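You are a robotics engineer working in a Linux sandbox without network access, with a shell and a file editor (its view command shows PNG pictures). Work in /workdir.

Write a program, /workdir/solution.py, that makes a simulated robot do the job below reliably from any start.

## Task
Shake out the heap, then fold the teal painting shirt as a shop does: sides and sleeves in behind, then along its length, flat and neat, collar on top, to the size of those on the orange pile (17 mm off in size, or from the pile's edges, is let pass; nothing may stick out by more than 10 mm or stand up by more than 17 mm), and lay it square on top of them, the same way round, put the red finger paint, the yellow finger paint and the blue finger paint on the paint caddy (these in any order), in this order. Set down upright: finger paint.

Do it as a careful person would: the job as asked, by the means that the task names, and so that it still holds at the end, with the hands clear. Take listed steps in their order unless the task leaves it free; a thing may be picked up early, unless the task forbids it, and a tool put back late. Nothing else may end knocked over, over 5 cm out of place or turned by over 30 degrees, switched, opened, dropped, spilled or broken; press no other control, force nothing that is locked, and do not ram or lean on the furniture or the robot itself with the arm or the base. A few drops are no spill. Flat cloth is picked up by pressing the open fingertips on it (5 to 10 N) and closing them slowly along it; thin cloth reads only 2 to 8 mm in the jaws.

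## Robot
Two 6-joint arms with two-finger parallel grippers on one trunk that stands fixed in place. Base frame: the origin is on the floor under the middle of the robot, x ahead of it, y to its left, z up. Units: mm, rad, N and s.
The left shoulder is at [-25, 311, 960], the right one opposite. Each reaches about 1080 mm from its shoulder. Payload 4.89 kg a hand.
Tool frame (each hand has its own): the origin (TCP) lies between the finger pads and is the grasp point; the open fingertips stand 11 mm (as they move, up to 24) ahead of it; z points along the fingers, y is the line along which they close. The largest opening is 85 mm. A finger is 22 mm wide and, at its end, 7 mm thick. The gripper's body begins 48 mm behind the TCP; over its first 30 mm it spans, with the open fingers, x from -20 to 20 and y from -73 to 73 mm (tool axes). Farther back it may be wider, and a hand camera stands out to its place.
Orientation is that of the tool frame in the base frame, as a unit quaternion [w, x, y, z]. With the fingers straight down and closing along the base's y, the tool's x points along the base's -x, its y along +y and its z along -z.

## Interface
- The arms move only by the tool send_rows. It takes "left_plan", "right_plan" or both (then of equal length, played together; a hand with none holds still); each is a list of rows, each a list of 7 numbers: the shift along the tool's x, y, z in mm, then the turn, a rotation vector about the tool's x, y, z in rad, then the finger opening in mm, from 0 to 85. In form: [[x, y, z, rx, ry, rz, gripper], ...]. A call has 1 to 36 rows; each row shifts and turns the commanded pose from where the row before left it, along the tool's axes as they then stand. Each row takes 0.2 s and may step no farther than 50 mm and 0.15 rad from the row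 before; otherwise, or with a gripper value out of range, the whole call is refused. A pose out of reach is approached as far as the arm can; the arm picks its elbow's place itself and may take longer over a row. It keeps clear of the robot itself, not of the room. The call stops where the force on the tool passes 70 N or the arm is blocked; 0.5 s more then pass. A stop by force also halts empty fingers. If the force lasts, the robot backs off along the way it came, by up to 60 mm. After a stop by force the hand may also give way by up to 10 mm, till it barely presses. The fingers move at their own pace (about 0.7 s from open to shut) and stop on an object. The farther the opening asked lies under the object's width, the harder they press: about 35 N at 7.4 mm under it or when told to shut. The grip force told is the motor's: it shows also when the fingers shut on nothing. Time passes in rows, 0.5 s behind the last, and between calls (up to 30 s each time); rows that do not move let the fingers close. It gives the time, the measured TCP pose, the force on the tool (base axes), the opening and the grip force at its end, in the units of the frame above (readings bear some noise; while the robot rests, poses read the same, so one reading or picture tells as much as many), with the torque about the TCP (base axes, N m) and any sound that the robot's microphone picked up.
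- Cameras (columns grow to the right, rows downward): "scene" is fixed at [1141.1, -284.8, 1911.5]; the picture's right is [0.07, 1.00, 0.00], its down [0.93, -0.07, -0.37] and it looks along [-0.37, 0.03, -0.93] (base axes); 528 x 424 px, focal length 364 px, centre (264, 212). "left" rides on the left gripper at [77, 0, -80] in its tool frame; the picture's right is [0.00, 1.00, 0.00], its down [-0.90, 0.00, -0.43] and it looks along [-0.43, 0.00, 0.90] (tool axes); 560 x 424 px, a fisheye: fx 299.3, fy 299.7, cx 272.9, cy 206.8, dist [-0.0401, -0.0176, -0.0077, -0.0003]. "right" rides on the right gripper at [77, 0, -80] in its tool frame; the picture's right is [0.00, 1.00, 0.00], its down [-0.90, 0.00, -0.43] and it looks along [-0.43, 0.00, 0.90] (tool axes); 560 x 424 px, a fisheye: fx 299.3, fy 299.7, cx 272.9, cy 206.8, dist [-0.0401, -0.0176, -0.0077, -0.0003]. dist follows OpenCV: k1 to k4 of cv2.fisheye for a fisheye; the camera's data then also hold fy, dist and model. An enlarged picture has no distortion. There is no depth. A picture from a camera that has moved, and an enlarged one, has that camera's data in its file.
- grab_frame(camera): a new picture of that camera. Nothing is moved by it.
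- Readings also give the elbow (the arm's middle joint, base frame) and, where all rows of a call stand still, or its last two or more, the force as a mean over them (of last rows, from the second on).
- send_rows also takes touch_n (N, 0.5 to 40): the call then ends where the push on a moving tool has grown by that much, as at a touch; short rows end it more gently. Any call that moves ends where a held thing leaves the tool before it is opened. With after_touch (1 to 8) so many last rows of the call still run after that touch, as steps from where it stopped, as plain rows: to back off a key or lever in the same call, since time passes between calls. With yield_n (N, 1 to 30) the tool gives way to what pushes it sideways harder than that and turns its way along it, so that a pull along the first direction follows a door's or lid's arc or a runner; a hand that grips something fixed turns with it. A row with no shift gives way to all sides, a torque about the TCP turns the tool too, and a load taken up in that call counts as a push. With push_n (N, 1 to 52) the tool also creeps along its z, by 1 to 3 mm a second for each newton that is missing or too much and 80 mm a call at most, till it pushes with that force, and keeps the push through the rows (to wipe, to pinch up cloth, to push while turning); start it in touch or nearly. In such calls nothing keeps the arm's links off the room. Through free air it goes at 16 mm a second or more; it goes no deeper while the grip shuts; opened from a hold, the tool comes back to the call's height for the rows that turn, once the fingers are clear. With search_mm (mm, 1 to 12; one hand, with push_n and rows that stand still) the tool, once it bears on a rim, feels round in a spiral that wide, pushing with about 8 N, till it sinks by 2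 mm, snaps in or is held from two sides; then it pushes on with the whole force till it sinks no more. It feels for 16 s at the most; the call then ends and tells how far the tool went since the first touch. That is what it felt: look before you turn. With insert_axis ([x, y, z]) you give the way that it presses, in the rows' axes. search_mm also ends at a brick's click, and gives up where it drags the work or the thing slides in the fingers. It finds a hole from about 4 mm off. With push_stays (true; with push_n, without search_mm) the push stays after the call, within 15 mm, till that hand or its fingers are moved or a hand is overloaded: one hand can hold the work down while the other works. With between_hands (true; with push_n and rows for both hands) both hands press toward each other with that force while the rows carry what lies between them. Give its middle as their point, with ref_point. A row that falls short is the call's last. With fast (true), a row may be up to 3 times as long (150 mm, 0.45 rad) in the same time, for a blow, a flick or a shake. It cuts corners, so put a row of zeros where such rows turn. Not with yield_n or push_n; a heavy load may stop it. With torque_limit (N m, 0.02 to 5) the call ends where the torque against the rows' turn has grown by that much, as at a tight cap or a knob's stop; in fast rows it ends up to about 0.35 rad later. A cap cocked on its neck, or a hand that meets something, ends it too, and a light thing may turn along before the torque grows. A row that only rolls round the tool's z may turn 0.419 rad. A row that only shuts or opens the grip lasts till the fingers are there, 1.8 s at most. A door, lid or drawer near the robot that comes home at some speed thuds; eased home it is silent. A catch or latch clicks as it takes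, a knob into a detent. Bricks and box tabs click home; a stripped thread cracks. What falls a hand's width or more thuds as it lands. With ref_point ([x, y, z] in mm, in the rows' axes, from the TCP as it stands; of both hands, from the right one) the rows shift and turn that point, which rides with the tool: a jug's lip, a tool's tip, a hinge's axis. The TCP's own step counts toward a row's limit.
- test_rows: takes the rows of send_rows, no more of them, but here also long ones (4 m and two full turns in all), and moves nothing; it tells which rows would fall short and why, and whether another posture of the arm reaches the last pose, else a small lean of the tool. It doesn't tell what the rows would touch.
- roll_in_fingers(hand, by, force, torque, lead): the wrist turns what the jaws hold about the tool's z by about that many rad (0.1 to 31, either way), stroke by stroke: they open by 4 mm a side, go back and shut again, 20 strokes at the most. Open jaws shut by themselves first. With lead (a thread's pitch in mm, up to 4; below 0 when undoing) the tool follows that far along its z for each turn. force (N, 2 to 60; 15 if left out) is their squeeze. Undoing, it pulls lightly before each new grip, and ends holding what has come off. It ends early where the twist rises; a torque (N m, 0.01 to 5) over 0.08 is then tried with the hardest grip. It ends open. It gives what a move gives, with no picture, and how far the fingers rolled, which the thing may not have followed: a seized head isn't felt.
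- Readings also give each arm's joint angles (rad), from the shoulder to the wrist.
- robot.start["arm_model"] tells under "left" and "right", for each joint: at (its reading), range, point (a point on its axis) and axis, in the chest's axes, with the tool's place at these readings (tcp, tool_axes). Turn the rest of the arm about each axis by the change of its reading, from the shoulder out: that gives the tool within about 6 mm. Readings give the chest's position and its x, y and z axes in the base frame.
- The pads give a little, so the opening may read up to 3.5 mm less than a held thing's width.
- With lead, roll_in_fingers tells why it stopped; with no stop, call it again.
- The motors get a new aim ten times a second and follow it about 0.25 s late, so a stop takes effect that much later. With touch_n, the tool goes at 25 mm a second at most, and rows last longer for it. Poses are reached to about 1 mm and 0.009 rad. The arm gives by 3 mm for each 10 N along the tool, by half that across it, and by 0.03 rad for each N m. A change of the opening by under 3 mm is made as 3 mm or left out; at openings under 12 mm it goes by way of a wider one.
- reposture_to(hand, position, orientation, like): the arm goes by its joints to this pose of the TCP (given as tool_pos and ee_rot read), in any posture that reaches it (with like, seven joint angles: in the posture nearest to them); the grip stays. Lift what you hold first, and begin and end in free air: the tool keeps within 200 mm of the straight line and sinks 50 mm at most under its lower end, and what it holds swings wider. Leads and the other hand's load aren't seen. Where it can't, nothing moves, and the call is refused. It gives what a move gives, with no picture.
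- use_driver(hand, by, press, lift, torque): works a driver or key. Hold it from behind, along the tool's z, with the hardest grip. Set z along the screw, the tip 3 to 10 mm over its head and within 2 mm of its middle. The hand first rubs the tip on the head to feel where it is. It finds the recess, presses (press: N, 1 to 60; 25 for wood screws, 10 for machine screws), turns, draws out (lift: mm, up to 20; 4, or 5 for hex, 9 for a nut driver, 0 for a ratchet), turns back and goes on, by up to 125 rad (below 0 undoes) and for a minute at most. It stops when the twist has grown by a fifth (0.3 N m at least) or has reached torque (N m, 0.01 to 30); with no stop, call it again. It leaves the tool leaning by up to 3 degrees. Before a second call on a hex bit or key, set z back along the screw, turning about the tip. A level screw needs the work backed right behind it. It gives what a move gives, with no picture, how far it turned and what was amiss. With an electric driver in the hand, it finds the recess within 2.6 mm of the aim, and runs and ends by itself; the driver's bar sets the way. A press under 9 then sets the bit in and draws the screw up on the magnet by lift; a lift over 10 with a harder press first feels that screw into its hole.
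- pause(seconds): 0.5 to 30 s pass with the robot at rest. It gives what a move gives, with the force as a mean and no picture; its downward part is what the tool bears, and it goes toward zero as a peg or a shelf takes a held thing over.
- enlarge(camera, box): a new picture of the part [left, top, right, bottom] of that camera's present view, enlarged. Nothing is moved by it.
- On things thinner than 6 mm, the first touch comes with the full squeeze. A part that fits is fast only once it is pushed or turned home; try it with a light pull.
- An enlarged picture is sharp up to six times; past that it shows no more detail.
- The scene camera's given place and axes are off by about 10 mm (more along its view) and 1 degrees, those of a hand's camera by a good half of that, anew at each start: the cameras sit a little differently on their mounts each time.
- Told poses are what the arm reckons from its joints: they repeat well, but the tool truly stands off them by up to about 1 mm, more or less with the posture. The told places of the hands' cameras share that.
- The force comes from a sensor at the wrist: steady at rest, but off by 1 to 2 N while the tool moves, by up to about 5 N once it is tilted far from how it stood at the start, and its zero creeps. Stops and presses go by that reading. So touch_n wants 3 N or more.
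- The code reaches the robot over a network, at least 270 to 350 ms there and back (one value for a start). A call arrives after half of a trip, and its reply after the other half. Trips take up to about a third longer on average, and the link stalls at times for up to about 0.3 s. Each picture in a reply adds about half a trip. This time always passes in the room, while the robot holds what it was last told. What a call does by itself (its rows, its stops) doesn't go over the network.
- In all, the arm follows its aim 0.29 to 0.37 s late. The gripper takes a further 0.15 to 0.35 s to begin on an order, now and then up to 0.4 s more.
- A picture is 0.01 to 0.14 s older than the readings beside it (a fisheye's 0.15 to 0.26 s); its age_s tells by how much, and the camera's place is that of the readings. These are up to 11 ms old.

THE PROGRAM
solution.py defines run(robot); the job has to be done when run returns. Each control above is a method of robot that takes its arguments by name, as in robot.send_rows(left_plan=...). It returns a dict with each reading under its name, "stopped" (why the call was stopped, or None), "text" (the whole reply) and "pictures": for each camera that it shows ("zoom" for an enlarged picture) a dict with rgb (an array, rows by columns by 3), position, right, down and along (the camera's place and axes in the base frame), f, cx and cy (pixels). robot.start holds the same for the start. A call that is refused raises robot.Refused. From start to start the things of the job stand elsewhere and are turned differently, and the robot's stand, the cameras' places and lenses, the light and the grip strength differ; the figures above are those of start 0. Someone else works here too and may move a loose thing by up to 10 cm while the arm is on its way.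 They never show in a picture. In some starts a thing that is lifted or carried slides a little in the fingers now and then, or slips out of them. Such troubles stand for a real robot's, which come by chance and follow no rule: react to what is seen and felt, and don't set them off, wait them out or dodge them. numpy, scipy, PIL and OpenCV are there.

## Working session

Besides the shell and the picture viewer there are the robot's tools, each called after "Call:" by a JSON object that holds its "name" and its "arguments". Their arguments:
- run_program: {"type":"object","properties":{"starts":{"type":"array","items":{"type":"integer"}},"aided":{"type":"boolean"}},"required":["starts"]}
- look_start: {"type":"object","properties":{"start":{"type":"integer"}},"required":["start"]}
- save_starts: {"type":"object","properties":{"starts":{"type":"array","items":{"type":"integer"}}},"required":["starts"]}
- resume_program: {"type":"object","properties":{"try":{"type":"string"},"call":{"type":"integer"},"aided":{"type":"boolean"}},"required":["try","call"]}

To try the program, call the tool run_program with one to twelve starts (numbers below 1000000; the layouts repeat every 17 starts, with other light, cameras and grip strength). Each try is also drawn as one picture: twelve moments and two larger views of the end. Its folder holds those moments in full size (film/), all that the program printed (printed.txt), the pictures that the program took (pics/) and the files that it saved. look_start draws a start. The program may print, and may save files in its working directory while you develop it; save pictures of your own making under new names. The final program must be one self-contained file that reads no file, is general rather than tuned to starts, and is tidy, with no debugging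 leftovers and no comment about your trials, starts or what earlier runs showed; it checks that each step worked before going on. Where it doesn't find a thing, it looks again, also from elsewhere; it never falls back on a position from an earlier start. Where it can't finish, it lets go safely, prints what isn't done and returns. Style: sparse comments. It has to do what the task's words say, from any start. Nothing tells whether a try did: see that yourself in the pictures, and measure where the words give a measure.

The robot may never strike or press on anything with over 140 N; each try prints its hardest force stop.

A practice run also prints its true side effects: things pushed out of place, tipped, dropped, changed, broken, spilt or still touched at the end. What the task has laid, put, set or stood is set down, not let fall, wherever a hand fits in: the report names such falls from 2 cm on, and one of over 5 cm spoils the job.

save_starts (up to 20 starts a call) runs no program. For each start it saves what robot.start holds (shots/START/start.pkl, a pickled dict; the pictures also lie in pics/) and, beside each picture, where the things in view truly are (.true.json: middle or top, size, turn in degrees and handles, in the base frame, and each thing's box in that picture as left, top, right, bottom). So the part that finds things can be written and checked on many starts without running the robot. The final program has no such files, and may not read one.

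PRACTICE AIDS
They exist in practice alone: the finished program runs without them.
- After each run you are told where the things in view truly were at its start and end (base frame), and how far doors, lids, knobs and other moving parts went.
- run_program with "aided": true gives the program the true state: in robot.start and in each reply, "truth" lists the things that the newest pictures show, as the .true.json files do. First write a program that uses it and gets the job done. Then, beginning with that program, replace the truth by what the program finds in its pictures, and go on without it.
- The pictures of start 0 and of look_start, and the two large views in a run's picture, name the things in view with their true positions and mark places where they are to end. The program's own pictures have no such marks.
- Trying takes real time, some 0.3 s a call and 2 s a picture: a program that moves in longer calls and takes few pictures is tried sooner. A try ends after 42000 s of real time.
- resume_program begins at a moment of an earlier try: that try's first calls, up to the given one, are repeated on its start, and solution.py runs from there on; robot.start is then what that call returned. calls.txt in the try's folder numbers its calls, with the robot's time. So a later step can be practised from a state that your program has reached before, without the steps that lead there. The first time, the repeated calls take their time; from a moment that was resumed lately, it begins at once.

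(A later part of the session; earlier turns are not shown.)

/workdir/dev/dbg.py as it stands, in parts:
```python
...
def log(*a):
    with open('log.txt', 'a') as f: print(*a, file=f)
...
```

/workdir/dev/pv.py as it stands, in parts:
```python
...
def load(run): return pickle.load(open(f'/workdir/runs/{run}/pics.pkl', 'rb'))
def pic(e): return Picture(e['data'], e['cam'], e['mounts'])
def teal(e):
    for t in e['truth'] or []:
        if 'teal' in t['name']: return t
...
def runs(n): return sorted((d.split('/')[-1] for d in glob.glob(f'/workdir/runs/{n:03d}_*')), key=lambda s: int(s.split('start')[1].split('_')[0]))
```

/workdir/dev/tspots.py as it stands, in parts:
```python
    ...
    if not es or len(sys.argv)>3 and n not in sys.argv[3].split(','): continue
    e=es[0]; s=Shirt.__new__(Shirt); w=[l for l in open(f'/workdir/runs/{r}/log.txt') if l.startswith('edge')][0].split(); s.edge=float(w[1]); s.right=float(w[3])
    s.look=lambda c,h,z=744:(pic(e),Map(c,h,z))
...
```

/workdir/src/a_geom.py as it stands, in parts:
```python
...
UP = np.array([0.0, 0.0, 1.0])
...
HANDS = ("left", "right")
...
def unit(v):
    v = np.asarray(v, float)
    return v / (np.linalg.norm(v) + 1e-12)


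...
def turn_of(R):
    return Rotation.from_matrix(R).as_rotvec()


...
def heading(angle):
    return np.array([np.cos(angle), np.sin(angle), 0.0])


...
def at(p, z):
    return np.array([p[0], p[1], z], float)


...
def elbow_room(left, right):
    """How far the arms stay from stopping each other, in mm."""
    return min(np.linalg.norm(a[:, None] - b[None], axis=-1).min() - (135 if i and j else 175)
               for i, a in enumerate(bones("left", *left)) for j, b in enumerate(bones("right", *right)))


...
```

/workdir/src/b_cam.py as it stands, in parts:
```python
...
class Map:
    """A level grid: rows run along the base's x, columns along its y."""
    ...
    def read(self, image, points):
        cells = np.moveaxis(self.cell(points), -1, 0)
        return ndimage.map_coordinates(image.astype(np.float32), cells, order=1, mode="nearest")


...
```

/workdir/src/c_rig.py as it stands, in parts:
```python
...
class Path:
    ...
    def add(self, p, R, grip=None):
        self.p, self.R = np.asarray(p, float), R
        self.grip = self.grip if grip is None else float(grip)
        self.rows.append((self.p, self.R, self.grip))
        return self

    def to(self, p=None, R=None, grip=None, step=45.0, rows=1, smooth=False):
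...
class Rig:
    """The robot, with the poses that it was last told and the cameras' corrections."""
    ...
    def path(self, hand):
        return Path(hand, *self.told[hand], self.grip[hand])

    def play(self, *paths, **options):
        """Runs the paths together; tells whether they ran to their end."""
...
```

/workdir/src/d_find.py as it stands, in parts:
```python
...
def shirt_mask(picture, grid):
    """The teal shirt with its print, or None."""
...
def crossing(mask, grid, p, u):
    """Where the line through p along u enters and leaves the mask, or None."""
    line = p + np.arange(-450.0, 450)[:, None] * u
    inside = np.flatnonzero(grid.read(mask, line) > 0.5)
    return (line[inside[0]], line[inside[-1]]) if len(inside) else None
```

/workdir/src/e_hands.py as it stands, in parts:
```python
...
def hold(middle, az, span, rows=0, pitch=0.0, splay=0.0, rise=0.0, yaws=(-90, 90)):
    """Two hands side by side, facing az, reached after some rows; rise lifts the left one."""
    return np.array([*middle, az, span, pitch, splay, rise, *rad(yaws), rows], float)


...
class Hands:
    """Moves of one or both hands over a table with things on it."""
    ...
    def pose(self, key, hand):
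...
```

```bash
cd /workdir && for f in dev/dbg.py dev/e11.py dev/dry.py dev/hook.py dev/sub.py dev/pv.py dev/stages.py dev/side.py dev/op.py dev/mk.sh dev/lg.sh dev/pf.py dev/mid.py; do echo "=== $f"; cat $f; done; ls runs | tail -15; ls runs/018_start86
```

```text
=== dev/dbg.py
import time, pickle
def log(*a):
    with open('log.txt', 'a') as f: print(*a, file=f)
def I(v): return [int(round(x)) for x in v]
def shirt_of(reply):
    for t in reply.get('truth', []):
        if 'teal' in t['name']: return t
PICS = []; TAG = ['']
_call = Rig.call
def _logged(s, name, **k):
    t = time.time(); o = _call(s, name, **k); l = s.reading; s.n = getattr(s, 'n', 0) + 1
    T = shirt_of(o); extra = ''
    if T:
        if T['own_corners'] != getattr(s, 'truth', {}).get('own_corners'): extra = ' T' + ''.join(str(I(c)) for c in T['own_corners'] + [T['neck']]).replace(' ', '') + f" {T['lies_open']} {T['top_z']:.0f}"
        s.truth = T
    for cam, d in (o.get('pictures') or {}).items():
        PICS.append(dict(tag=TAG[0], n=s.n, cam='scene' if cam == 'zoom' else cam, zoom=cam == 'zoom', data=d, truth=o.get('truth'), mounts=s.mounts, told=dict(s.told), edge=getattr(s, 'edge', None)))
    if name not in ('grab_frame', 'enlarge') or extra:
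        log(f"{s.n} {name[:4]} r{time.time()-t:.0f} t={o.get('time')} {(o.get('stopped') or '')[:70]}" + ''.join(
        f"|{h[0]}{I(l[h+'_tool_pos'])}F{I(l[h+'_force'])}o{l[h+'_opening']}".replace(' ', '') for h in HANDS if h + '_plan' in k or k.get('hand') == h) + extra)
    return o
Rig.call = _logged
_play = Rig.play
def _checked(rig, *paths, **k):
    n = max(len(p.rows) for p in paths); P = {h: [rig.told[h]] * n for h in HANDS}
    for p in paths:
        P[p.hand] = [r[:2] for r in p.wait(n - len(p.rows)).rows]
        m, i = min((spare(p.hand, r[0], r[1]), i) for i, r in enumerate(p.rows)); q, left = joints(p.hand, *p.rows[i][:2])
        if m < 1: log('   SPARE', TAG[0], p.hand, i, '/', len(p.rows), round(m), I(p.rows[i][0]), q.round(2), round(left))
    g, i = min((elbow_room(a, b), i) for i, (a, b) in enumerate(zip(P['left'], P['right'])))
    if g < 0: log('   SPARE gap', TAG[0], round(g), i, '/', n, I(P['left'][i][0]), I(P['right'][i][0]))
    ok = _play(rig, *paths, **k)
    if not ok: log('   SHORT', TAG[0], [I(p.p) for p in paths])
    return ok
Rig.play = _checked
def traced(cls, *names):
    for name in names:
        def f(self, *a, _f=getattr(cls, name), _n=name, **k):
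            old = TAG[0]; TAG[0] = _n; log('==', _n)
            try: r = _f(self, *a, **k)
            finally: TAG[0] = old
            if r is not None: log('  ->', _n, *([np.round(x, 1).tolist() if isinstance(x, (np.ndarray, float)) else x for x in r] if isinstance(r, (tuple, list)) else [r]))
            return r
        setattr(cls, name, f)
_hover = Hands.hover
def _hov(self, spots, z, opening):
    log('  spots', *[(h, I(P), 'az', round(np.degrees(azimuth(R[:, 1])) - 90), 'tilt', round(np.degrees(np.arccos(-R[2, 2] * .99999)))) for h, (P, R) in spots.items()]); return _hover(self, spots, z, opening)
Hands.hover = _hov
def dump(): pickle.dump(PICS, open('pics.pkl', 'wb'))
HEAPS = {0: [737, 237], 1: [866, 495], 2: [747, 443], 3: [861, 192], 4: [735, 435], 5: [789, 138], 6: [748, 143], 7: [791, 491], 8: [802, 238], 9: [815, 247], 10: [850, 389], 11: [817, 239], 12: [799, 245], 13: [854, 490], 14: [787, 341], 15: [824, 398], 16: [788, 496]}
def layout_of(robot):
    T = shirt_of(robot.start)
    return min(HEAPS, key=lambda k: np.hypot(*np.subtract(HEAPS[k], T['centre'][:2]))) if T else globals().get('LAYOUT', 0)
def side_view(s):
    rig = s.rig; h = 'right'; best = None
    for az in (90, 80, 70, 60, 50):
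        R = aim(s.facing + rad(az), rad(78), rad(90)); p = viewing(s.pile + 35 * UP, R, 250, (-0.3, 0, 0.954))
        if spare(h, p, R) > 5 and spare(h, p + 120 * UP, R) > 5 and s.hands.headroom(p, R) > 0: break
    else: return
    s.go(rig.path(h).to(p + 120 * UP, R, 85).to(p).wait(2)); rig.picture(h)
=== dev/e11.py
STEPS = 'survey hang_by_cuff take_free_cuff shake_and_spread turn_over fold_sides fold_onto_pile'.split()
traced(Shirt, *STEPS, 'find_free_cuff')
_hold = Hands.check_hold
def _ch(self, hands=HANDS):
    if TAG[0] in STEPS[3:] and self.rig.told['left'][0][2] > 950: self.rig.picture('scene')
    _hold(self, hands)
Hands.check_hold = _ch
def run(robot):
    rig = Rig(robot); s = Shirt(rig)
    try:
        s.survey(); log('edge', s.edge, 'right', round(s.right), 'pile', I(s.pile), round(np.degrees(s.facing), 1))
        k = [0, 1, 2, 3, 4, 5, 6, 7, 8, 10, 11, 14, 9, 12, 13, 15, 16].index(layout_of(robot))
        s.comb = [25, 0][k % 2]; s.rev = [180, 195][k // 2 % 2]; s.side_opening = [30, 40][k % 3 == 0]
        s.fold_opening, s.fold_inset = [(44, 10), (56, 10), (50, 13)][k % 3]; s.arc = bool([0, 1, 1, 0][k % 4] ^ (k // 4 % 2))
        log('variant', k, 'comb', s.comb, 'rev', s.rev, 'so', s.side_opening, 'fold', s.fold_opening, s.fold_inset, 'arc', s.arc)
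        for name in STEPS[1:]: getattr(s, name)()
        TAG[0] = 'end'; s.look(s.pile, 200)
        side_view(s)
    except Trouble as e: log('TROUBLE', e); TAG[0] = 'trouble'; rig.picture('scene')
    finally: dump()
=== dev/dry.py
"""Dry run of solution.py against a fake robot that follows the rows, with made-up shirt masks."""
import sys, pickle, json, os, numpy as np
from scipy.spatial.transform import Rotation as Ro
src = open('/workdir/solution.py').read()
class Fake:
    class Refused(Exception): pass
    def __init__(f, s):
        f.start = pickle.load(open(f'/workdir/shots/{s}/start.pkl', 'rb')); f.st = dict(f.start); f.t = 0; f.st.pop('pictures')
        f.things = json.load(open(f'/workdir/shots/{s}/pics/000_scene.true.json'))['things']; f.st['stopped'] = None
    def send_rows(f, fast=False, touch_n=None, **k):
        for h in ('left', 'right'):
            if h + '_plan' not in k: continue
            w, x, y, z = f.st[h + '_ee_rot']; R = Ro.from_quat([x, y, z, w]); p = np.array(f.st[h + '_tool_pos']); rows = k[h + '_plan']; assert len(rows) <= 36
            for i, r in enumerate(rows):
                if np.linalg.norm(r[:3]) > 50 * (3 if fast else 1) or np.linalg.norm(r[3:6]) > .15 * (3 if fast else 1): print('TOO LONG', h, i, np.round(r, 2), 't', f.t)
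                p = p + R.apply(r[:3]); R = R * Ro.from_rotvec(r[3:6])
            x, y, z, w = R.as_quat(); f.st[h + '_ee_rot'] = [w, x, y, z]; f.st[h + '_tool_pos'] = list(p); f.st[h + '_opening'] = max(5.4, rows[-1][6]); f.st[h + '_force'] = [0, 0, 9 * (p[2] < 770)]
        f.t += .2 * len(rows) + 1.2; f.st['time'] = round(f.t, 1); return dict(f.st)
    def grab_frame(f, camera): return dict(f.st, pictures={camera: f.start['pictures'][camera]})
    def enlarge(f, camera, box): return dict(f.st, pictures={'zoom': f.start['pictures'][camera]})
    def pause(f, seconds): return dict(f.st)
os.makedirs('/tmp/dry', exist_ok=True); os.chdir('/tmp/dry')
for s in (range(17) if sys.argv[1] == 'all' else map(int, sys.argv[1].split(','))):
    open('log.txt', 'w').close(); g = {}; exec(src, g); F = Fake(s); g['F'] = F; g['LAYOUT'] = s; exec(open('/workdir/dev/hook.py').read(), g); g['run'](F)
    print('#', s, 't', round(F.t), ''.join('\n' + l[:170].rstrip() for l in open('log.txt') if len(sys.argv) > 2 or any(w in l for w in ('SPARE', 'SHORT', 'TROUBLE'))))
=== dev/hook.py
calibrate = lambda *a: None
dump = lambda: None
_fe = find_edge
find_edge = lambda p, y: 591 if _fe(p, y) < 615 else 641
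_fp = footprint
footprint = lambda pics, grid: _fp(pics[:1], grid)
_cuff = Shirt.find_free_cuff
_az = rad([-135, -90, -45, 15][LAYOUT % 4])
hanging_ends = lambda *a: np.array([HOOK + [8, 0, -480] + 65 * heading(_az), HOOK + [8, 0, -500] - 40 * heading(_az)])
_look = Shirt.look_at_shirt
def _fake(s):
    grid = Map([s.edge + 190, s.right - 190], [260, 330], 744); x, y = grid.points[..., 0] - s.edge, grid.points[..., 1]
    if TAG[0] == 'turn_over': yc = max(s.right - 185, -375); m = (x > 35) & (x < 330) & (abs(y - yc) < 165)
    elif TAG[0] == 'fold_sides': yc = max(s.right - 180, -330 + 0.9 * (s.edge - 590)); m = (x > 35 + 0.6 * abs(abs(y - yc) - 55)) & (x < 335) & (abs(y - yc) < 162)
    else: top = s.lefty + 46; m = (x > 22) & (x < 204) & (y < top) & (y > top - 435)
    return m, grid
Shirt.look_at_shirt = _fake
_rel = Shirt.release
def _r(s, paths, *a): s.lefty = paths[0].p[1] + 20 * paths[0].R[1, 2]; _rel(s, paths, *a)
Shirt.release = _r
=== dev/sub.py
def sub(p, *pairs):
    p = p if p.startswith('/') else '/workdir/' + p; s=open(p).read()
    for a,b in zip(pairs[::2],pairs[1::2]):
        assert s.count(a)==1,(p,a,s.count(a)); s=s.replace(a,b)
    open(p,'w').write(s)
def between(p, a, b, new):
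    p = '/workdir/' + p; s=open(p).read(); i=s.index(a); j=s.index(b, i+1) if b else len(s); open(p,'w').write(s[:i]+new+s[j:])
=== dev/pv.py
"""Helpers to look at the pictures of dev runs."""
import pickle, sys, numpy as np, glob
from PIL import Image, ImageDraw
exec(''.join(open(f).read() for f in sorted(glob.glob('/workdir/src/[a-d]_*.py'))))
def load(run): return pickle.load(open(f'/workdir/runs/{run}/pics.pkl', 'rb'))
def pic(e): return Picture(e['data'], e['cam'], e['mounts'])
def teal(e):
    for t in e['truth'] or []:
        if 'teal' in t['name']: return t
def top(e, centre, half, z=744, step=1.0):
    g = Map(centre, half, z, step); return pic(e).sample(g.points)[::-1, ::-1].copy(), g
def px(g, p):
    c = g.cell(p); return (g.shape[1] - 1 - c[..., 1], g.shape[0] - 1 - c[..., 0])
def label(a, t):
    i = Image.fromarray(a) if isinstance(a, np.ndarray) else a; d = ImageDraw.Draw(i); d.rectangle([0, 0, 6 * len(t) + 4, 11], fill=0); d.text((2, 0), t, fill=(255, 255, 0)); return i
def mont(ims, cols, out, scale=1.0):
    w = max(i.width for i in ims); h = max(i.height for i in ims); M = Image.new('RGB', (w * cols, h * -(-len(ims) // cols)))
    for k, i in enumerate(ims): M.paste(i, (k % cols * w, k // cols * h))
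    M.resize((int(M.width * scale), int(M.height * scale)), Image.LANCZOS).save(out)
def runs(n): return sorted((d.split('/')[-1] for d in glob.glob(f'/workdir/runs/{n:03d}_*')), key=lambda s: int(s.split('start')[1].split('_')[0]))
=== dev/stages.py
exec(open('/workdir/dev/pv.py').read())
n = int(sys.argv[1]); tags = sys.argv[2].split(','); sel = sys.argv[3].split(',') if len(sys.argv) > 3 else None
ims = []
for tag in tags:
    for r in runs(n):
        s = r.split('start')[1]
        if sel and s not in sel: continue
        es = [e for e in load(r) if e['tag'] == tag and e['zoom']]
        if not es: continue
        e = es[0]; c = pic(e).on_plane([e['data']['rgb'].shape[1] / 2, e['data']['rgb'].shape[0] / 2], 744)
        a, g = top(e, c, [250, 310] if tag != 'end' else [190, 190], 744 if tag != 'end' else 785, 1.0 if tag != 'end' else 0.8); im = label(a, f'{s} {tag}'); d = ImageDraw.Draw(im); T = teal(e)
        if T:
            for k, p in enumerate(T['own_corners'] + [T['neck']]):
                x, y = px(g, np.array(p)); d.ellipse([x - 3, y - 3, x + 3, y + 3], fill='red'); d.text((x + 4, y), '0123n'[k], fill='white')
        ims.append(im)
mont(ims, 4, '/workdir/pics/st.png', float(sys.argv[4]) if len(sys.argv) > 4 else 0.7)
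=== dev/side.py
exec(open('/workdir/dev/pv.py').read())
ims = []; sel = sys.argv[2].split(',') if len(sys.argv) > 2 else None
for r in runs(int(sys.argv[1])):
    if sel and r.split('start')[1] not in sel: continue
    es = [e for e in load(r) if e['tag'] == 'end' and e['cam'] == 'right']
    if not es: continue
    e = es[-1]; p = pic(e); T = teal(e) or teal(load(r)[-2]); P = [t for x in load(r) for t in (x['truth'] or []) if 'folded' in t['name'] and t['centre'][2] > 765][-1]
    c = np.array(P['centre']); o = p.pose()[0]; a = np.cross(unit(at(c - o, 0)), UP)
    sheet = at(c, 0) + np.arange(860, 700, -.8)[:, None, None] * UP + np.arange(-200, 200, .8)[:, None] * a
    im = label(np.clip(p.sample(sheet) * 1.3, 0, 255).astype(np.uint8), f"{r[9:]} top {T['top_z']} cam z {o[2]:.0f}"); d = ImageDraw.Draw(im)
    for z in (780, 800, 820): d.line([0, (860 - z) / .8, 40, (860 - z) / .8], fill='red'); d.line([460, (860 - z) / .8, 500, (860 - z) / .8], fill='red')
    ims.append(im)
mont(ims, 3, '/workdir/pics/st.png', 0.9)
=== dev/op.py
import sys, re, glob
n = int(sys.argv[1])
for d in sorted(glob.glob(f'/workdir/runs/{n:03d}_*'), key=lambda s: int(s.split('start')[1].split('_')[0])):
    out = []; 
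    for l in open(d + '/log.txt'):
        if l.startswith('== ') and 'find' not in l: out.append('\n   ' + l[3:].strip()[:12] + ':' if len(sys.argv) > 2 else ' #' + l[3:].strip()[-4:])
        o = re.findall(r'\]o([\d.]+)', l)
        if o and min(map(float, o)) < 12 and out:
            s = '/'.join(x for x in o if float(x) < 12)
            if out[-1] != s: out.append(s)
    print(d.split('start')[1], ' '.join(out))
=== dev/mk.sh
#!/bin/bash
cd /workdir; cat src/[a-y]_*.py dev/dbg.py "$@" > solution.py; python3 -c "compile(open('solution.py').read(),'s','exec')"
=== dev/lg.sh
#!/bin/bash
# lg.sh run start from-pattern [width]
sed -n "/$3/,\$p" /workdir/runs/$(printf %03d $1)_start$2/log.txt | grep -v ' grab ' | sed 's/ r[0-9]* t=[0-9.]*//; s/ send / /' | cut -c1-${4:-190}
=== dev/pf.py
import sys, re, glob
rows = []
for n in sys.argv[1].split(','):
  for d in sorted(glob.glob(f'/workdir/runs/{int(n):03d}_*')):
    tag = ''; st = None
    for l in open(d + '/log.txt'):
        if l.startswith('== '): tag = l[3:].strip()
        if 'spots' in l: st = dict(tilt=dict(re.findall(r"\('(\w)\w+', [^)]*'tilt', (\d+)", l)), seq=[]); continue
        m = re.findall(r'\|(\w)\[[-\d]+,[-\d]+,(\d+)\]F\[[-\d]+,[-\d]+,([-\d]+)\]o([\d.]+)', l)
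        if st and m:
            st['seq'].append({h: (int(z), int(f), float(o)) for h, z, f, o in m})
            s = st['seq']
            if len(s) > 2 and all(v[2] < 12 for v in s[-2].values()):
                for h in s[-2]:
                    if h in s[-1] and h in s[0] and h in s[-3]: rows.append((tag, h, s[-3][h][1] - s[0][h][1], s[-2][h][1] - s[0][h][1], s[-2][h][2], s[-1][h][2], st['tilt'].get(h), round(s[0][h][2]), d.split('start')[1]))
                st = None
for tag in sys.argv[2].split(','):
    for h in 'lr':
        print(tag, h, ' '.join(f'[{r[8]} F{r[2]},{r[3]} t{r[6]} w{r[7]} {r[4]}>{r[5]}]' for r in sorted(rows, key=lambda r: r[5]) if r[0] == tag and r[1] == h))
=== dev/mid.py
exec(open('/workdir/dev/pv.py').read())
n = int(sys.argv[1]); ims = []
for r in runs(n):
    es = [e for e in load(r) if e['tag'] == 'fold_sides' and e['zoom']]
    if len(es) < 2: continue
    e = es[1]; H = [e['told'][h][0] + 20 * e['told'][h][1][:, 2] for h in HANDS]; c = np.mean(H, 0) + [60, 0, 0]
    a, g = top(e, c, [150, 260]); im = label(a, r[9:]); d = ImageDraw.Draw(im); T = teal(e); m = shirt_mask(pic(e), g)
    w = []
    for f in (0.05, 0.3, 0.6, 0.95):
        P = at(H[0] + f * (H[1] - H[0]), 744); x = crossing(m, g, P, heading(0)); w.append(round(x[1][0] - P[0]) if x else None)
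    C = np.array(T['own_corners'] + [T['neck']])
    print(r[9:], 'w', w, 'h0,h1,t2,t3,n', (C[:, 0] - H[0][0]).round().astype(int).tolist(), 'neck y', round(C[4, 1] - H[0][1]), 'hem y', (C[:2, 1] - H[1][1]).round())
    for k, p in enumerate(list(C) + H):
        x, y = px(g, np.array(p)); d.ellipse([x - 3, y - 3, x + 3, y + 3], fill='red'); d.text((x + 4, y), '0123nLR'[k], fill='white')
    ims.append(im)
mont(ims, 4, '/workdir/pics/st.png', 0.7)
017_start78
017_start79
017_start82
018_start85
018_start86
018_start87
018_start88
018_start89
018_start90
018_start91
018_start92
018_start93
018_start95
018_start96
018_start99
calls.txt
film
film.png
log.txt
pics
pics.pkl
printed.txt
solution.py
```

```bash
cd /workdir && python3 dev/stages.py 018 fold_onto_pile,end 85,86,87,88,89,90 1; ls -la pics/st.png
```

```text
-rw-r--r-- 1 agent agent 3338104 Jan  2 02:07 pics/st.png
```

View /workdir/pics/st.png

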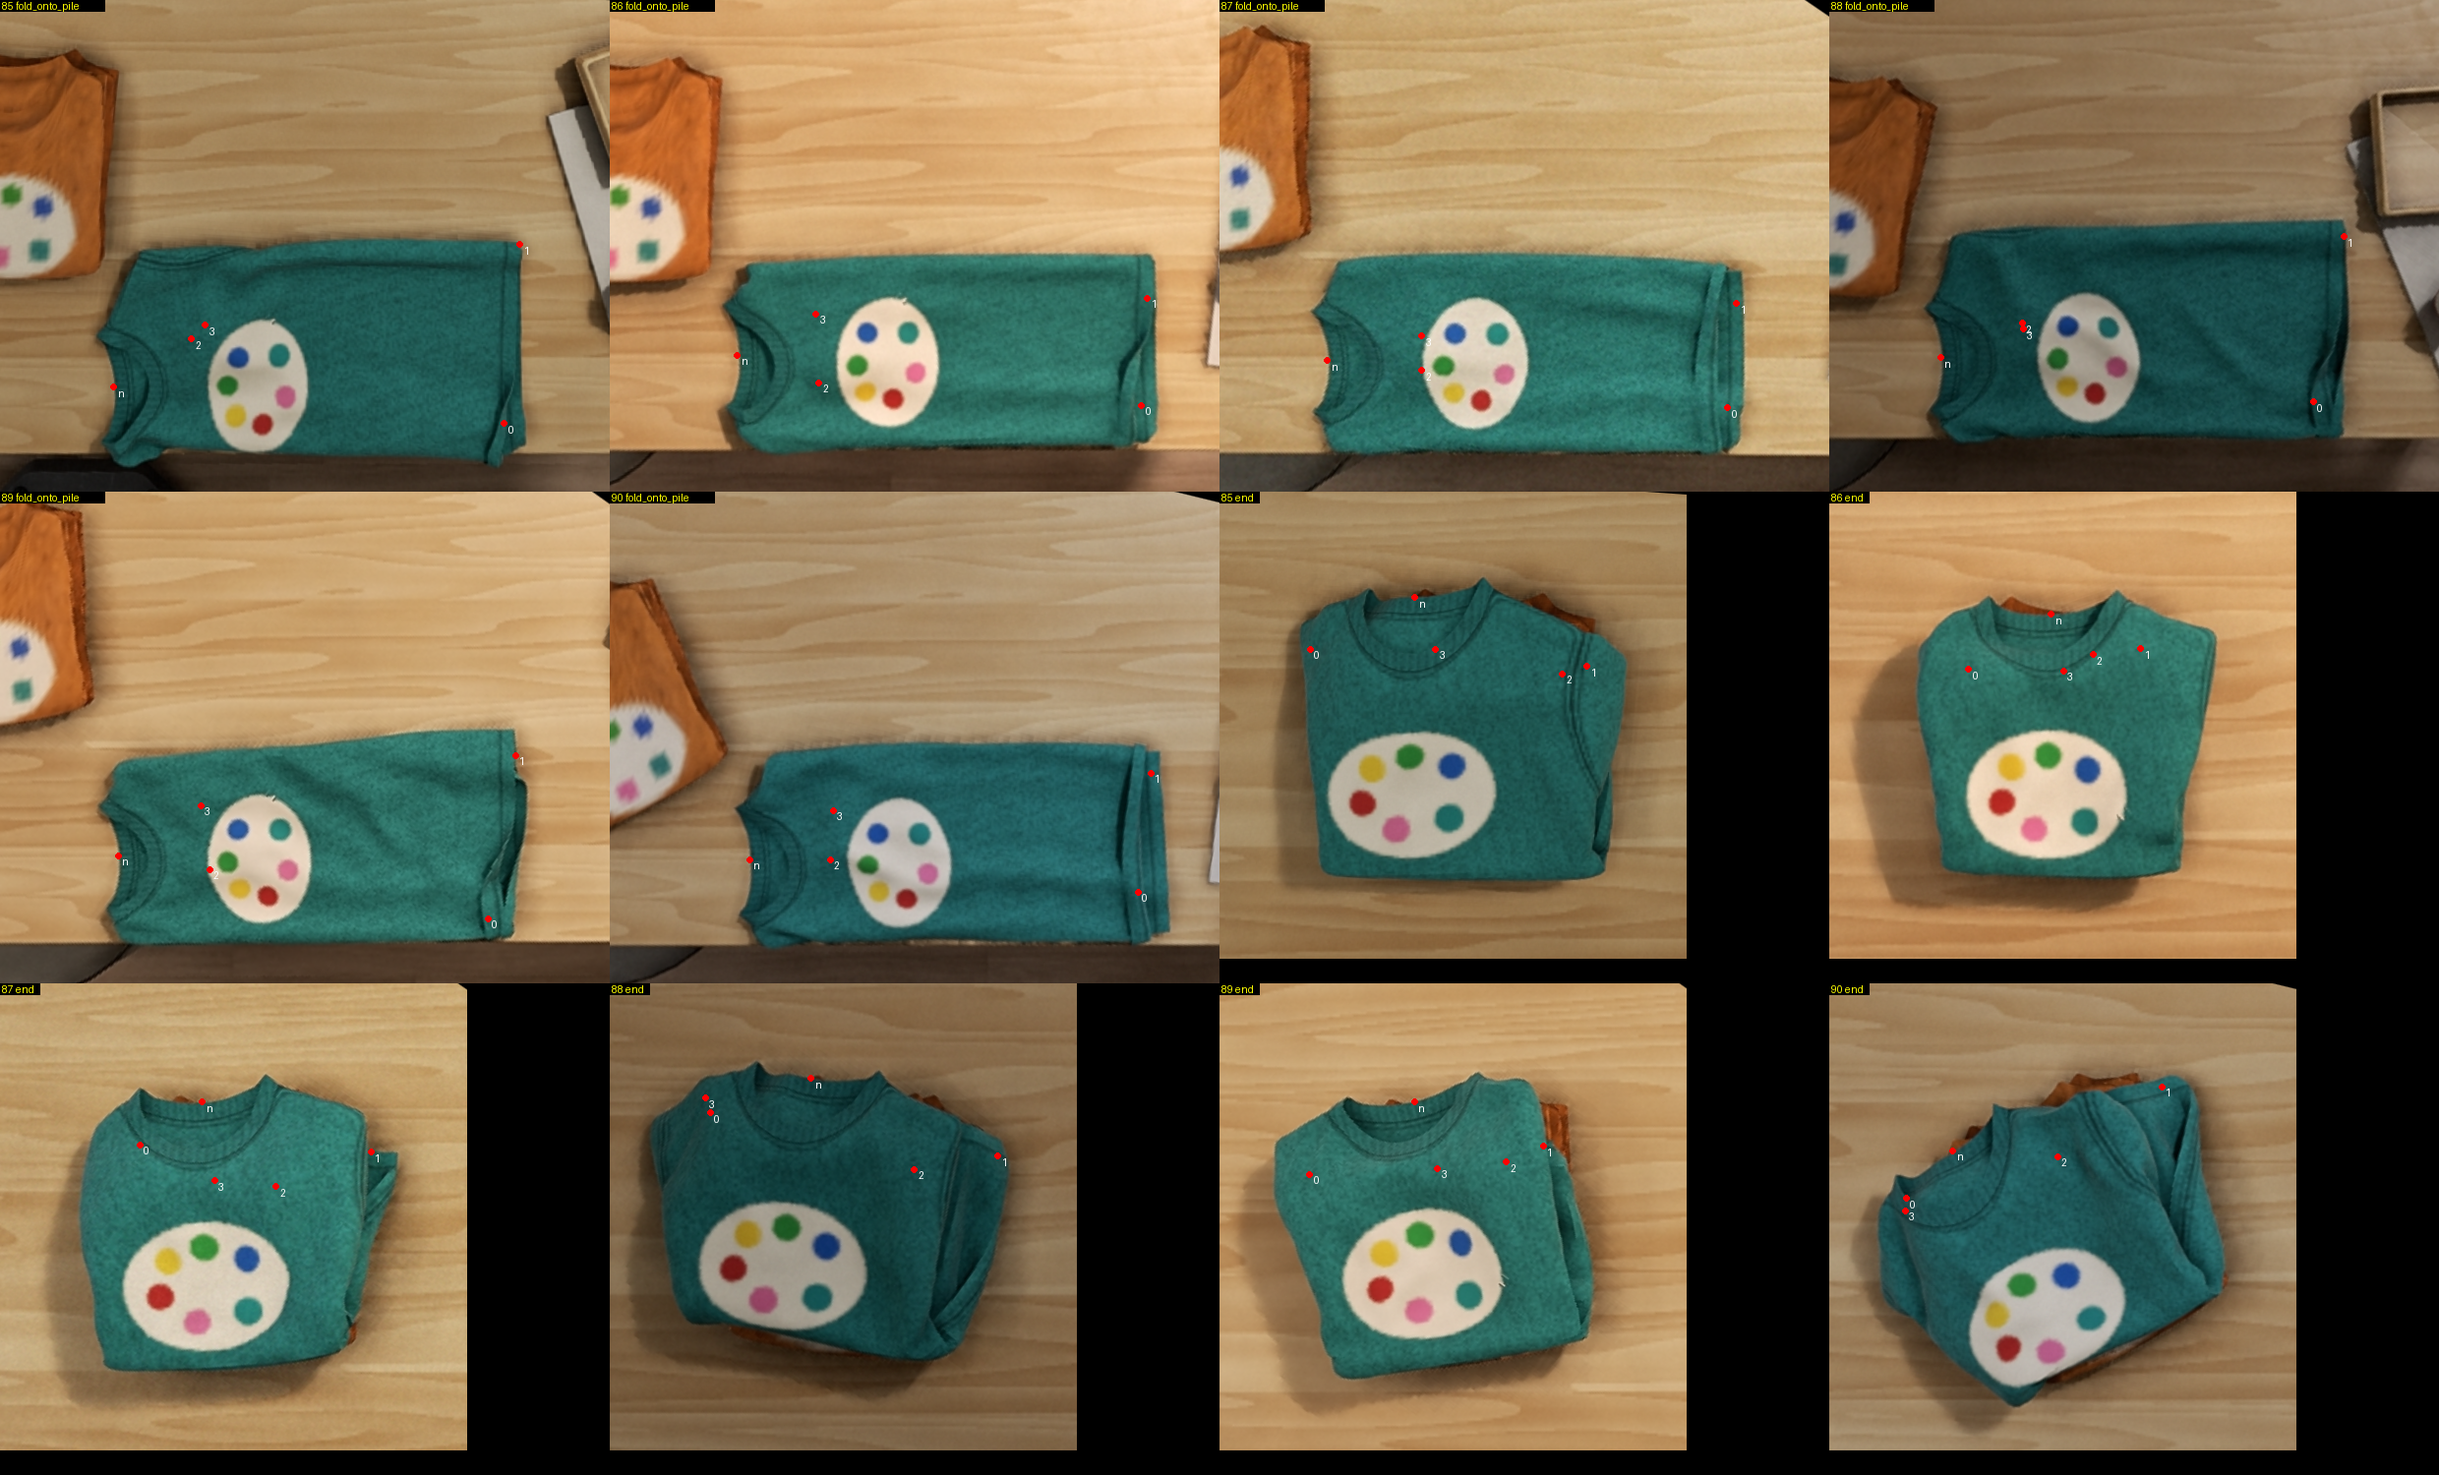

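```bash
cd /workdir && cat > dev/e12.py <<'EOF'
def rows_of(rig, path):
    p, R = rig.told[path.hand]; plan = []
    for q, S, grip in path.rows:
        plan.append([float(v) for v in (*(R.T @ (q - p)), *turn_of(R.T @ S), grip)]); p, R = q, S
    return plan
def run(robot):
    rig = Rig(robot); H = Hands(rig); H.edge = 590
    for c, az, pitch in (([720, -330, 900], np.pi / 2, 0), ([780, -50, 900], 0, 0.3), ([780, -50, 900], 0, 0.9)):
        paths = H.paths()
        for p in paths: p.to(*H.pose(hold(c, az, 260, 0, pitch, 0.1), p.hand), grip=50)
        log('go', rig.play(*paths))
        for splay in (0, 0.15, 0.3, 0.45, 0.6):
            for grip in (50, 0):
                paths = H.paths(); rooms = []
                for span in range(200, 30, -10):
                    P = [H.pose(hold(c, az, span, 0, pitch, splay), h) for h in HANDS]; rooms.append(round(elbow_room(*P)))
                    for p, q in zip(paths, P): p.add(*q, grip)
                o = robot.test_rows(left_plan=rows_of(rig, paths[0]), right_plan=rows_of(rig, paths[1]))
                log(c, round(az, 2), pitch, splay, grip, rooms[::4], o['text'][:420].replace('\n', ' / '))
EOF
dev/mk.sh dev/e12.py
```

```text
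(no output)
```

Call:
{"name": "run_program", "arguments": {"starts": [0], "aided": true}}

```text
start 0: the program ran to its end; ended at 21 s after 33 calls; force stops 0; side effects: none; picture: runs/019_start0/film.png
truly, at the start (base frame, mm): teal painting shirt middle [737.0, 237.0, 772.0], its own corners (two of the hem, then the upper outer ends) [[652.0, 223.0, 742.0], [729.0, 241.0, 741.0], [783.0, 137.0, 741.0], [681.0, 311.0, 741.0]], the middle of its top edge [826.0, 207.0, 742.0], 21% lying open; finger paint middle [767.0, -667.0, 772.0], turned -73.0 degrees; paint caddy middle [957.0, -681.0, 761.0], turned 20.0 degrees; finger paint middle [787.0, -749.0, 772.0], turned -73.0 degrees; finger paint middle [666.0, -760.0, 769.0], turned -111.0 degrees
truly, at the end (base frame, mm): teal painting shirt middle [737.0, 237.0, 772.0], its own corners (two of the hem, then the upper outer ends) [[652.0, 223.0, 742.0], [729.0, 241.0, 741.0], [783.0, 137.0, 741.0], [681.0, 311.0, 741.0]], the middle of its top edge [826.0, 207.0, 742.0], 21% lying open; finger paint middle [767.0, -667.0, 772.0], turned -73.0 degrees; paint caddy middle [957.0, -681.0, 761.0], turned 20.0 degrees; finger paint middle [787.0, -749.0, 772.0], turned -73.0 degrees; finger paint middle [666.0, -760.0, 769.0], turned -111.0 degrees; folded painting shirt middle [891.0, -37.0, 771.0], turned -90.0 degrees; folded painting shirt middle [902.0, -45.0, 750.0], turned -92.0 degrees
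```

```bash
cd /workdir && cut -c1-400 runs/019_start0/log.txt
```

```text
   SPARE gap  -31 19 / 20 [586, -328, 920] [852, -330, 920]
1 send r3 t=4.8 |l[586,-328,919]F[0,0,0]o50.5|r[851,-329,921]F[0,-1,1]o50.5 T[652,223,742][729,241,741][783,137,741][681,311,741][826,207,742] 0.21 848
go True
[720, -330, 900] 1.57 0 0 50 [10, -16, -42, -57, -89] every row is in reach
[720, -330, 900] 1.57 0 0 0 [10, -16, -42, -57, -89] every row is in reach
[720, -330, 900] 1.57 0 0.15 50 [4, 22, -6, -45, -84] every row is in reach
[720, -330, 900] 1.57 0 0.15 0 [4, 22, -6, -45, -84] every row is in reach
[720, -330, 900] 1.57 0 0.3 50 [-60, -19, -1, -41, -80] right hand would fall short: row 1, 2 (row 1: the arm would meet the other arm; short by 14.0 mm and 0.105 rad; another posture of the arm reaches the last pose)
[720, -330, 900] 1.57 0 0.3 0 [-60, -19, -1, -41, -80] right hand would fall short: row 1, 2 (row 1: the arm would meet the other arm; short by 14.0 mm and 0.105 rad; another posture of the arm reaches the last pose)
[720, -330, 900] 1.57 0 0.45 50 [-97, -84, -44, -36, -75] left hand would fall short: row 1 (row 1: the arm would meet the other arm; short by 24.0 mm and 0.279 rad; another posture of the arm reaches the last pose) / right hand would fall short: row 1 (row 1: the arm would meet the other arm; short by 19.0 mm and 0.209 rad; another posture of the arm reaches the last pose)
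[720, -330, 900] 1.57 0 0.45 0 [-97, -84, -44, -36, -75] left hand would fall short: row 1 (row 1: the arm would meet the other arm; short by 24.0 mm and 0.279 rad; another posture of the arm reaches the last pose) / right hand would fall short: row 1 (row 1: the arm would meet the other arm; short by 19.0 mm and 0.209 rad; another posture of the arm reaches the last pose)
[720, -330, 900] 1.57 0 0.6 50 [-99, -88, -76, -61, -71] left hand would fall short: row 1 (row 1: the arm would meet the other arm; short by 19.0 mm and 0.349 rad; another posture of the arm reaches the last pose) / right hand would fall short: row 1 (row 1: the arm would meet the other arm; short by 20.0 mm and 0.227 rad; no clear posture reaches the last pose from here; it does with the tool tu
[720, -330, 900] 1.57 0 0.6 0 [-99, -88, -76, -61, -71] left hand would fall short: row 1 (row 1: the arm would meet the other arm; short by 19.0 mm and 0.349 rad; another posture of the arm reaches the last pose) / right hand would fall short: row 1 (row 1: the arm would meet the other arm; short by 20.0 mm and 0.227 rad; no clear posture reaches the last pose from here; it does with the tool tur
2 send r2 t=11.7 |l[774,82,919]F[0,-1,0]o50.5|r[773,-182,919]F[0,0,1]o50.5
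go True
[780, -50, 900] 0 0.3 0 50 [65, 25, -15, -55, -95] every row is in reach
[780, -50, 900] 0 0.3 0 0 [65, 25, -15, -55, -95] every row is in reach
[780, -50, 900] 0 0.3 0.15 50 [71, 31, -9, -49, -89] every row is in reach
[780, -50, 900] 0 0.3 0.15 0 [71, 31, -9, -49, -89] every row is in reach
[780, -50, 900] 0 0.3 0.3 50 [77, 37, -3, -43, -83] every row is in reach
[780, -50, 900] 0 0.3 0.3 0 [77, 37, -3, -43, -83] every row is in reach
[780, -50, 900] 0 0.3 0.45 50 [82, 42, 2, -38, -78] every row is in reach
[780, -50, 900] 0 0.3 0.45 0 [82, 42, 2, -38, -78] every row is in reach
[780, -50, 900] 0 0.3 0.6 50 [88, 48, 8, -32, -72] every row is in reach
[780, -50, 900] 0 0.3 0.6 0 [88, 48, 8, -32, -72] every row is in reach
3 send r1 t=17.1 |l[764,82,912]F[2,1,1]o50.5|r[764,-182,913]F[-2,1,1]o50.5
go True
[780, -50, 900] 0 0.9 0 50 [65, 25, -15, -55, -95] every row is in reach
[780, -50, 900] 0 0.9 0 0 [65, 25, -15, -55, -95] every row is in reach
[780, -50, 900] 0 0.9 0.15 50 [71, 31, -9, -49, -89] every row is in reach
[780, -50, 900] 0 0.9 0.15 0 [71, 31, -9, -49, -89] every row is in reach
[780, -50, 900] 0 0.9 0.3 50 [77, 37, -3, -43, -83] every row is in reach
[780, -50, 900] 0 0.9 0.3 0 [77, 37, -3, -43, -83] every row is in reach
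[780, -50, 900] 0 0.9 0.45 50 [82, 42, 2, -38, -78] every row is in reach
[780, -50, 900] 0 0.9 0.45 0 [82, 42, 2, -38, -78] every row is in reach
[780, -50, 900] 0 0.9 0.6 50 [88, 48, 8, -32, -72] every row is in reach
[780, -50, 900] 0 0.9 0.6 0 [88, 48, 8, -32, -72] every row is in reach
```

```bash
cd /workdir
cat > dev/la.py <<'EOF'
exec(open('/workdir/dev/pv.py').read())
import re
n = int(sys.argv[1])
for r in runs(n):
    E = load(r); es = [e for e in E if e['tag'] == 'fold_sides' and e['zoom']]; fs = [e for e in E if e['tag'] == 'fold_onto_pile' and e['zoom']]
    if not es or not fs: continue
    L = open(f'/workdir/runs/{r}/log.txt').read(); t = L[L.index('== fold_sides'):]
    S = [np.array(eval(x), float) for x in re.findall(r"', (\[[-\d, ]+\]), 'az'", t)[:2]]
    T = teal(es[0]); C = np.array(T['own_corners']); N = np.array(T['neck']); u = unit(at(S[1] - S[0], 0)); v = np.cross(u, UP)
    s = f"{r[9:]} lineA: neck {(S[0]-N)@v:.0f} along {(S[0]-N)@u:.0f} hem {[round((S[1]-c)@v) for c in C[:2]]} tips {[round((S[0]-c)@v) for c in C[2:]]} len {np.linalg.norm(S[1]-S[0]):.0f}"
    e = fs[0]; T = teal(e); C = np.array(T['own_corners'] + [T['neck']]); g = Map(C[4] + [0, -200, 0], [220, 300], 746); m = shirt_mask(pic(e), g)
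    X = [crossing(m, g, at(C[4] + [0, -d, 0], 746), heading(0)) for d in (40, 110, 200, 290, 360)]
    edge = float(re.search(r'edge ([\d.]+)', L)[1])
    print(s, '| near', [round(x[0][0] - edge) for x in X], 'w', [round(x[1][0] - x[0][0]) for x in X], 'h0 h1 t2 t3 n', (C[:, 0] - X[1][0][0]).round().astype(int).tolist(), 'top', T['top_z'])
EOF
python3 dev/la.py 18; python3 dev/stages.py 018 fold_sides 85,86,87,88,89,90,91,92 0.75
```

```text
85 lineA: neck 91 along 22 hem [-58, 248] tips [302, -100] len 251 | near [-3, 7, 3, 2, -2] w [212, 206, 214, 218, 220] h0 h1 t2 t3 n [25, 207, 111, 125, 62] top 772.0
86 lineA: neck 93 along 27 hem [-57, 250] tips [306, -115] len 243 | near [-1, 4, 5, 7, 8] w [191, 191, 193, 191, 190] h0 h1 t2 t3 n [42, 151, 65, 135, 93] top 766.0
87 lineA: neck 88 along 28 hem [-58, 247] tips [286, -99] len 247 | near [0, 5, 3, 4, 5] w [199, 197, 200, 196, 191] h0 h1 t2 t3 n [42, 148, 80, 115, 90] top 765.0
88 lineA: neck 100 along 25 hem [-66, 235] tips [272, -104] len 218 | near [-3, 3, 4, 1, 1] w [213, 211, 210, 217, 219] h0 h1 t2 t3 n [34, 202, 114, 108, 79] top 768.0
89 lineA: neck 82 along 29 hem [-67, 249] tips [298, -106] len 230 | near [0, 2, 2, 4, 5] w [188, 194, 199, 208, 211] h0 h1 t2 t3 n [23, 189, 73, 138, 87] top 769.0
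90 lineA: neck 91 along 20 hem [-59, 225] tips [296, -99] len 246 | near [2, 6, 10, 7, 6] w [195, 198, 196, 199, 199] h0 h1 t2 t3 n [49, 170, 82, 132, 82] top 768.0
91 lineA: neck 95 along 25 hem [-58, 219] tips [293, -114] len 256 | near [-6, 3, 2, 0, 0] w [221, 215, 216, 219, 222] h0 h1 t2 t3 n [46, 211, 126, 140, 70] top 765.0
92 lineA: neck 91 along 30 hem [-68, 245] tips [306, -105] len 221 | near [-1, 2, 2, 4, 4] w [199, 206, 209, 205, 205] h0 h1 t2 t3 n [39, 180, 89, 140, 92] top 769.0
93 lineA: neck 90 along 28 hem [-65, 248] tips [300, -122] len 229 | near [5, 4, 4, 3, 4] w [189, 197, 199, 202, 202] h0 h1 t2 t3 n [55, 171, 81, 132, 93] top 765.0
95 lineA: neck 89 along 28 hem [-71, 242] tips [256, -107] len 214 | near [-5, -1, 2, 1, 0] w [213, 212, 214, 216, 211] h0 h1 t2 t3 n [37, 209, 116, 144, 85] top 771.0
96 lineA: neck 97 along 29 hem [-68, 249] tips [285, -110] len 233 | near [0, 8, 9, 4, 3] w [222, 214, 216, 221, 219] h0 h1 t2 t3 n [40, 194, 122, 123, 71] top 768.0
99 lineA: neck 92 along 28 hem [-66, 250] tips [268, -104] len 220 | near [-2, 1, 4, 4, 4] w [213, 211, 214, 216, 217] h0 h1 t2 t3 n [48, 192, 103, 132, 89] top 769.0
```

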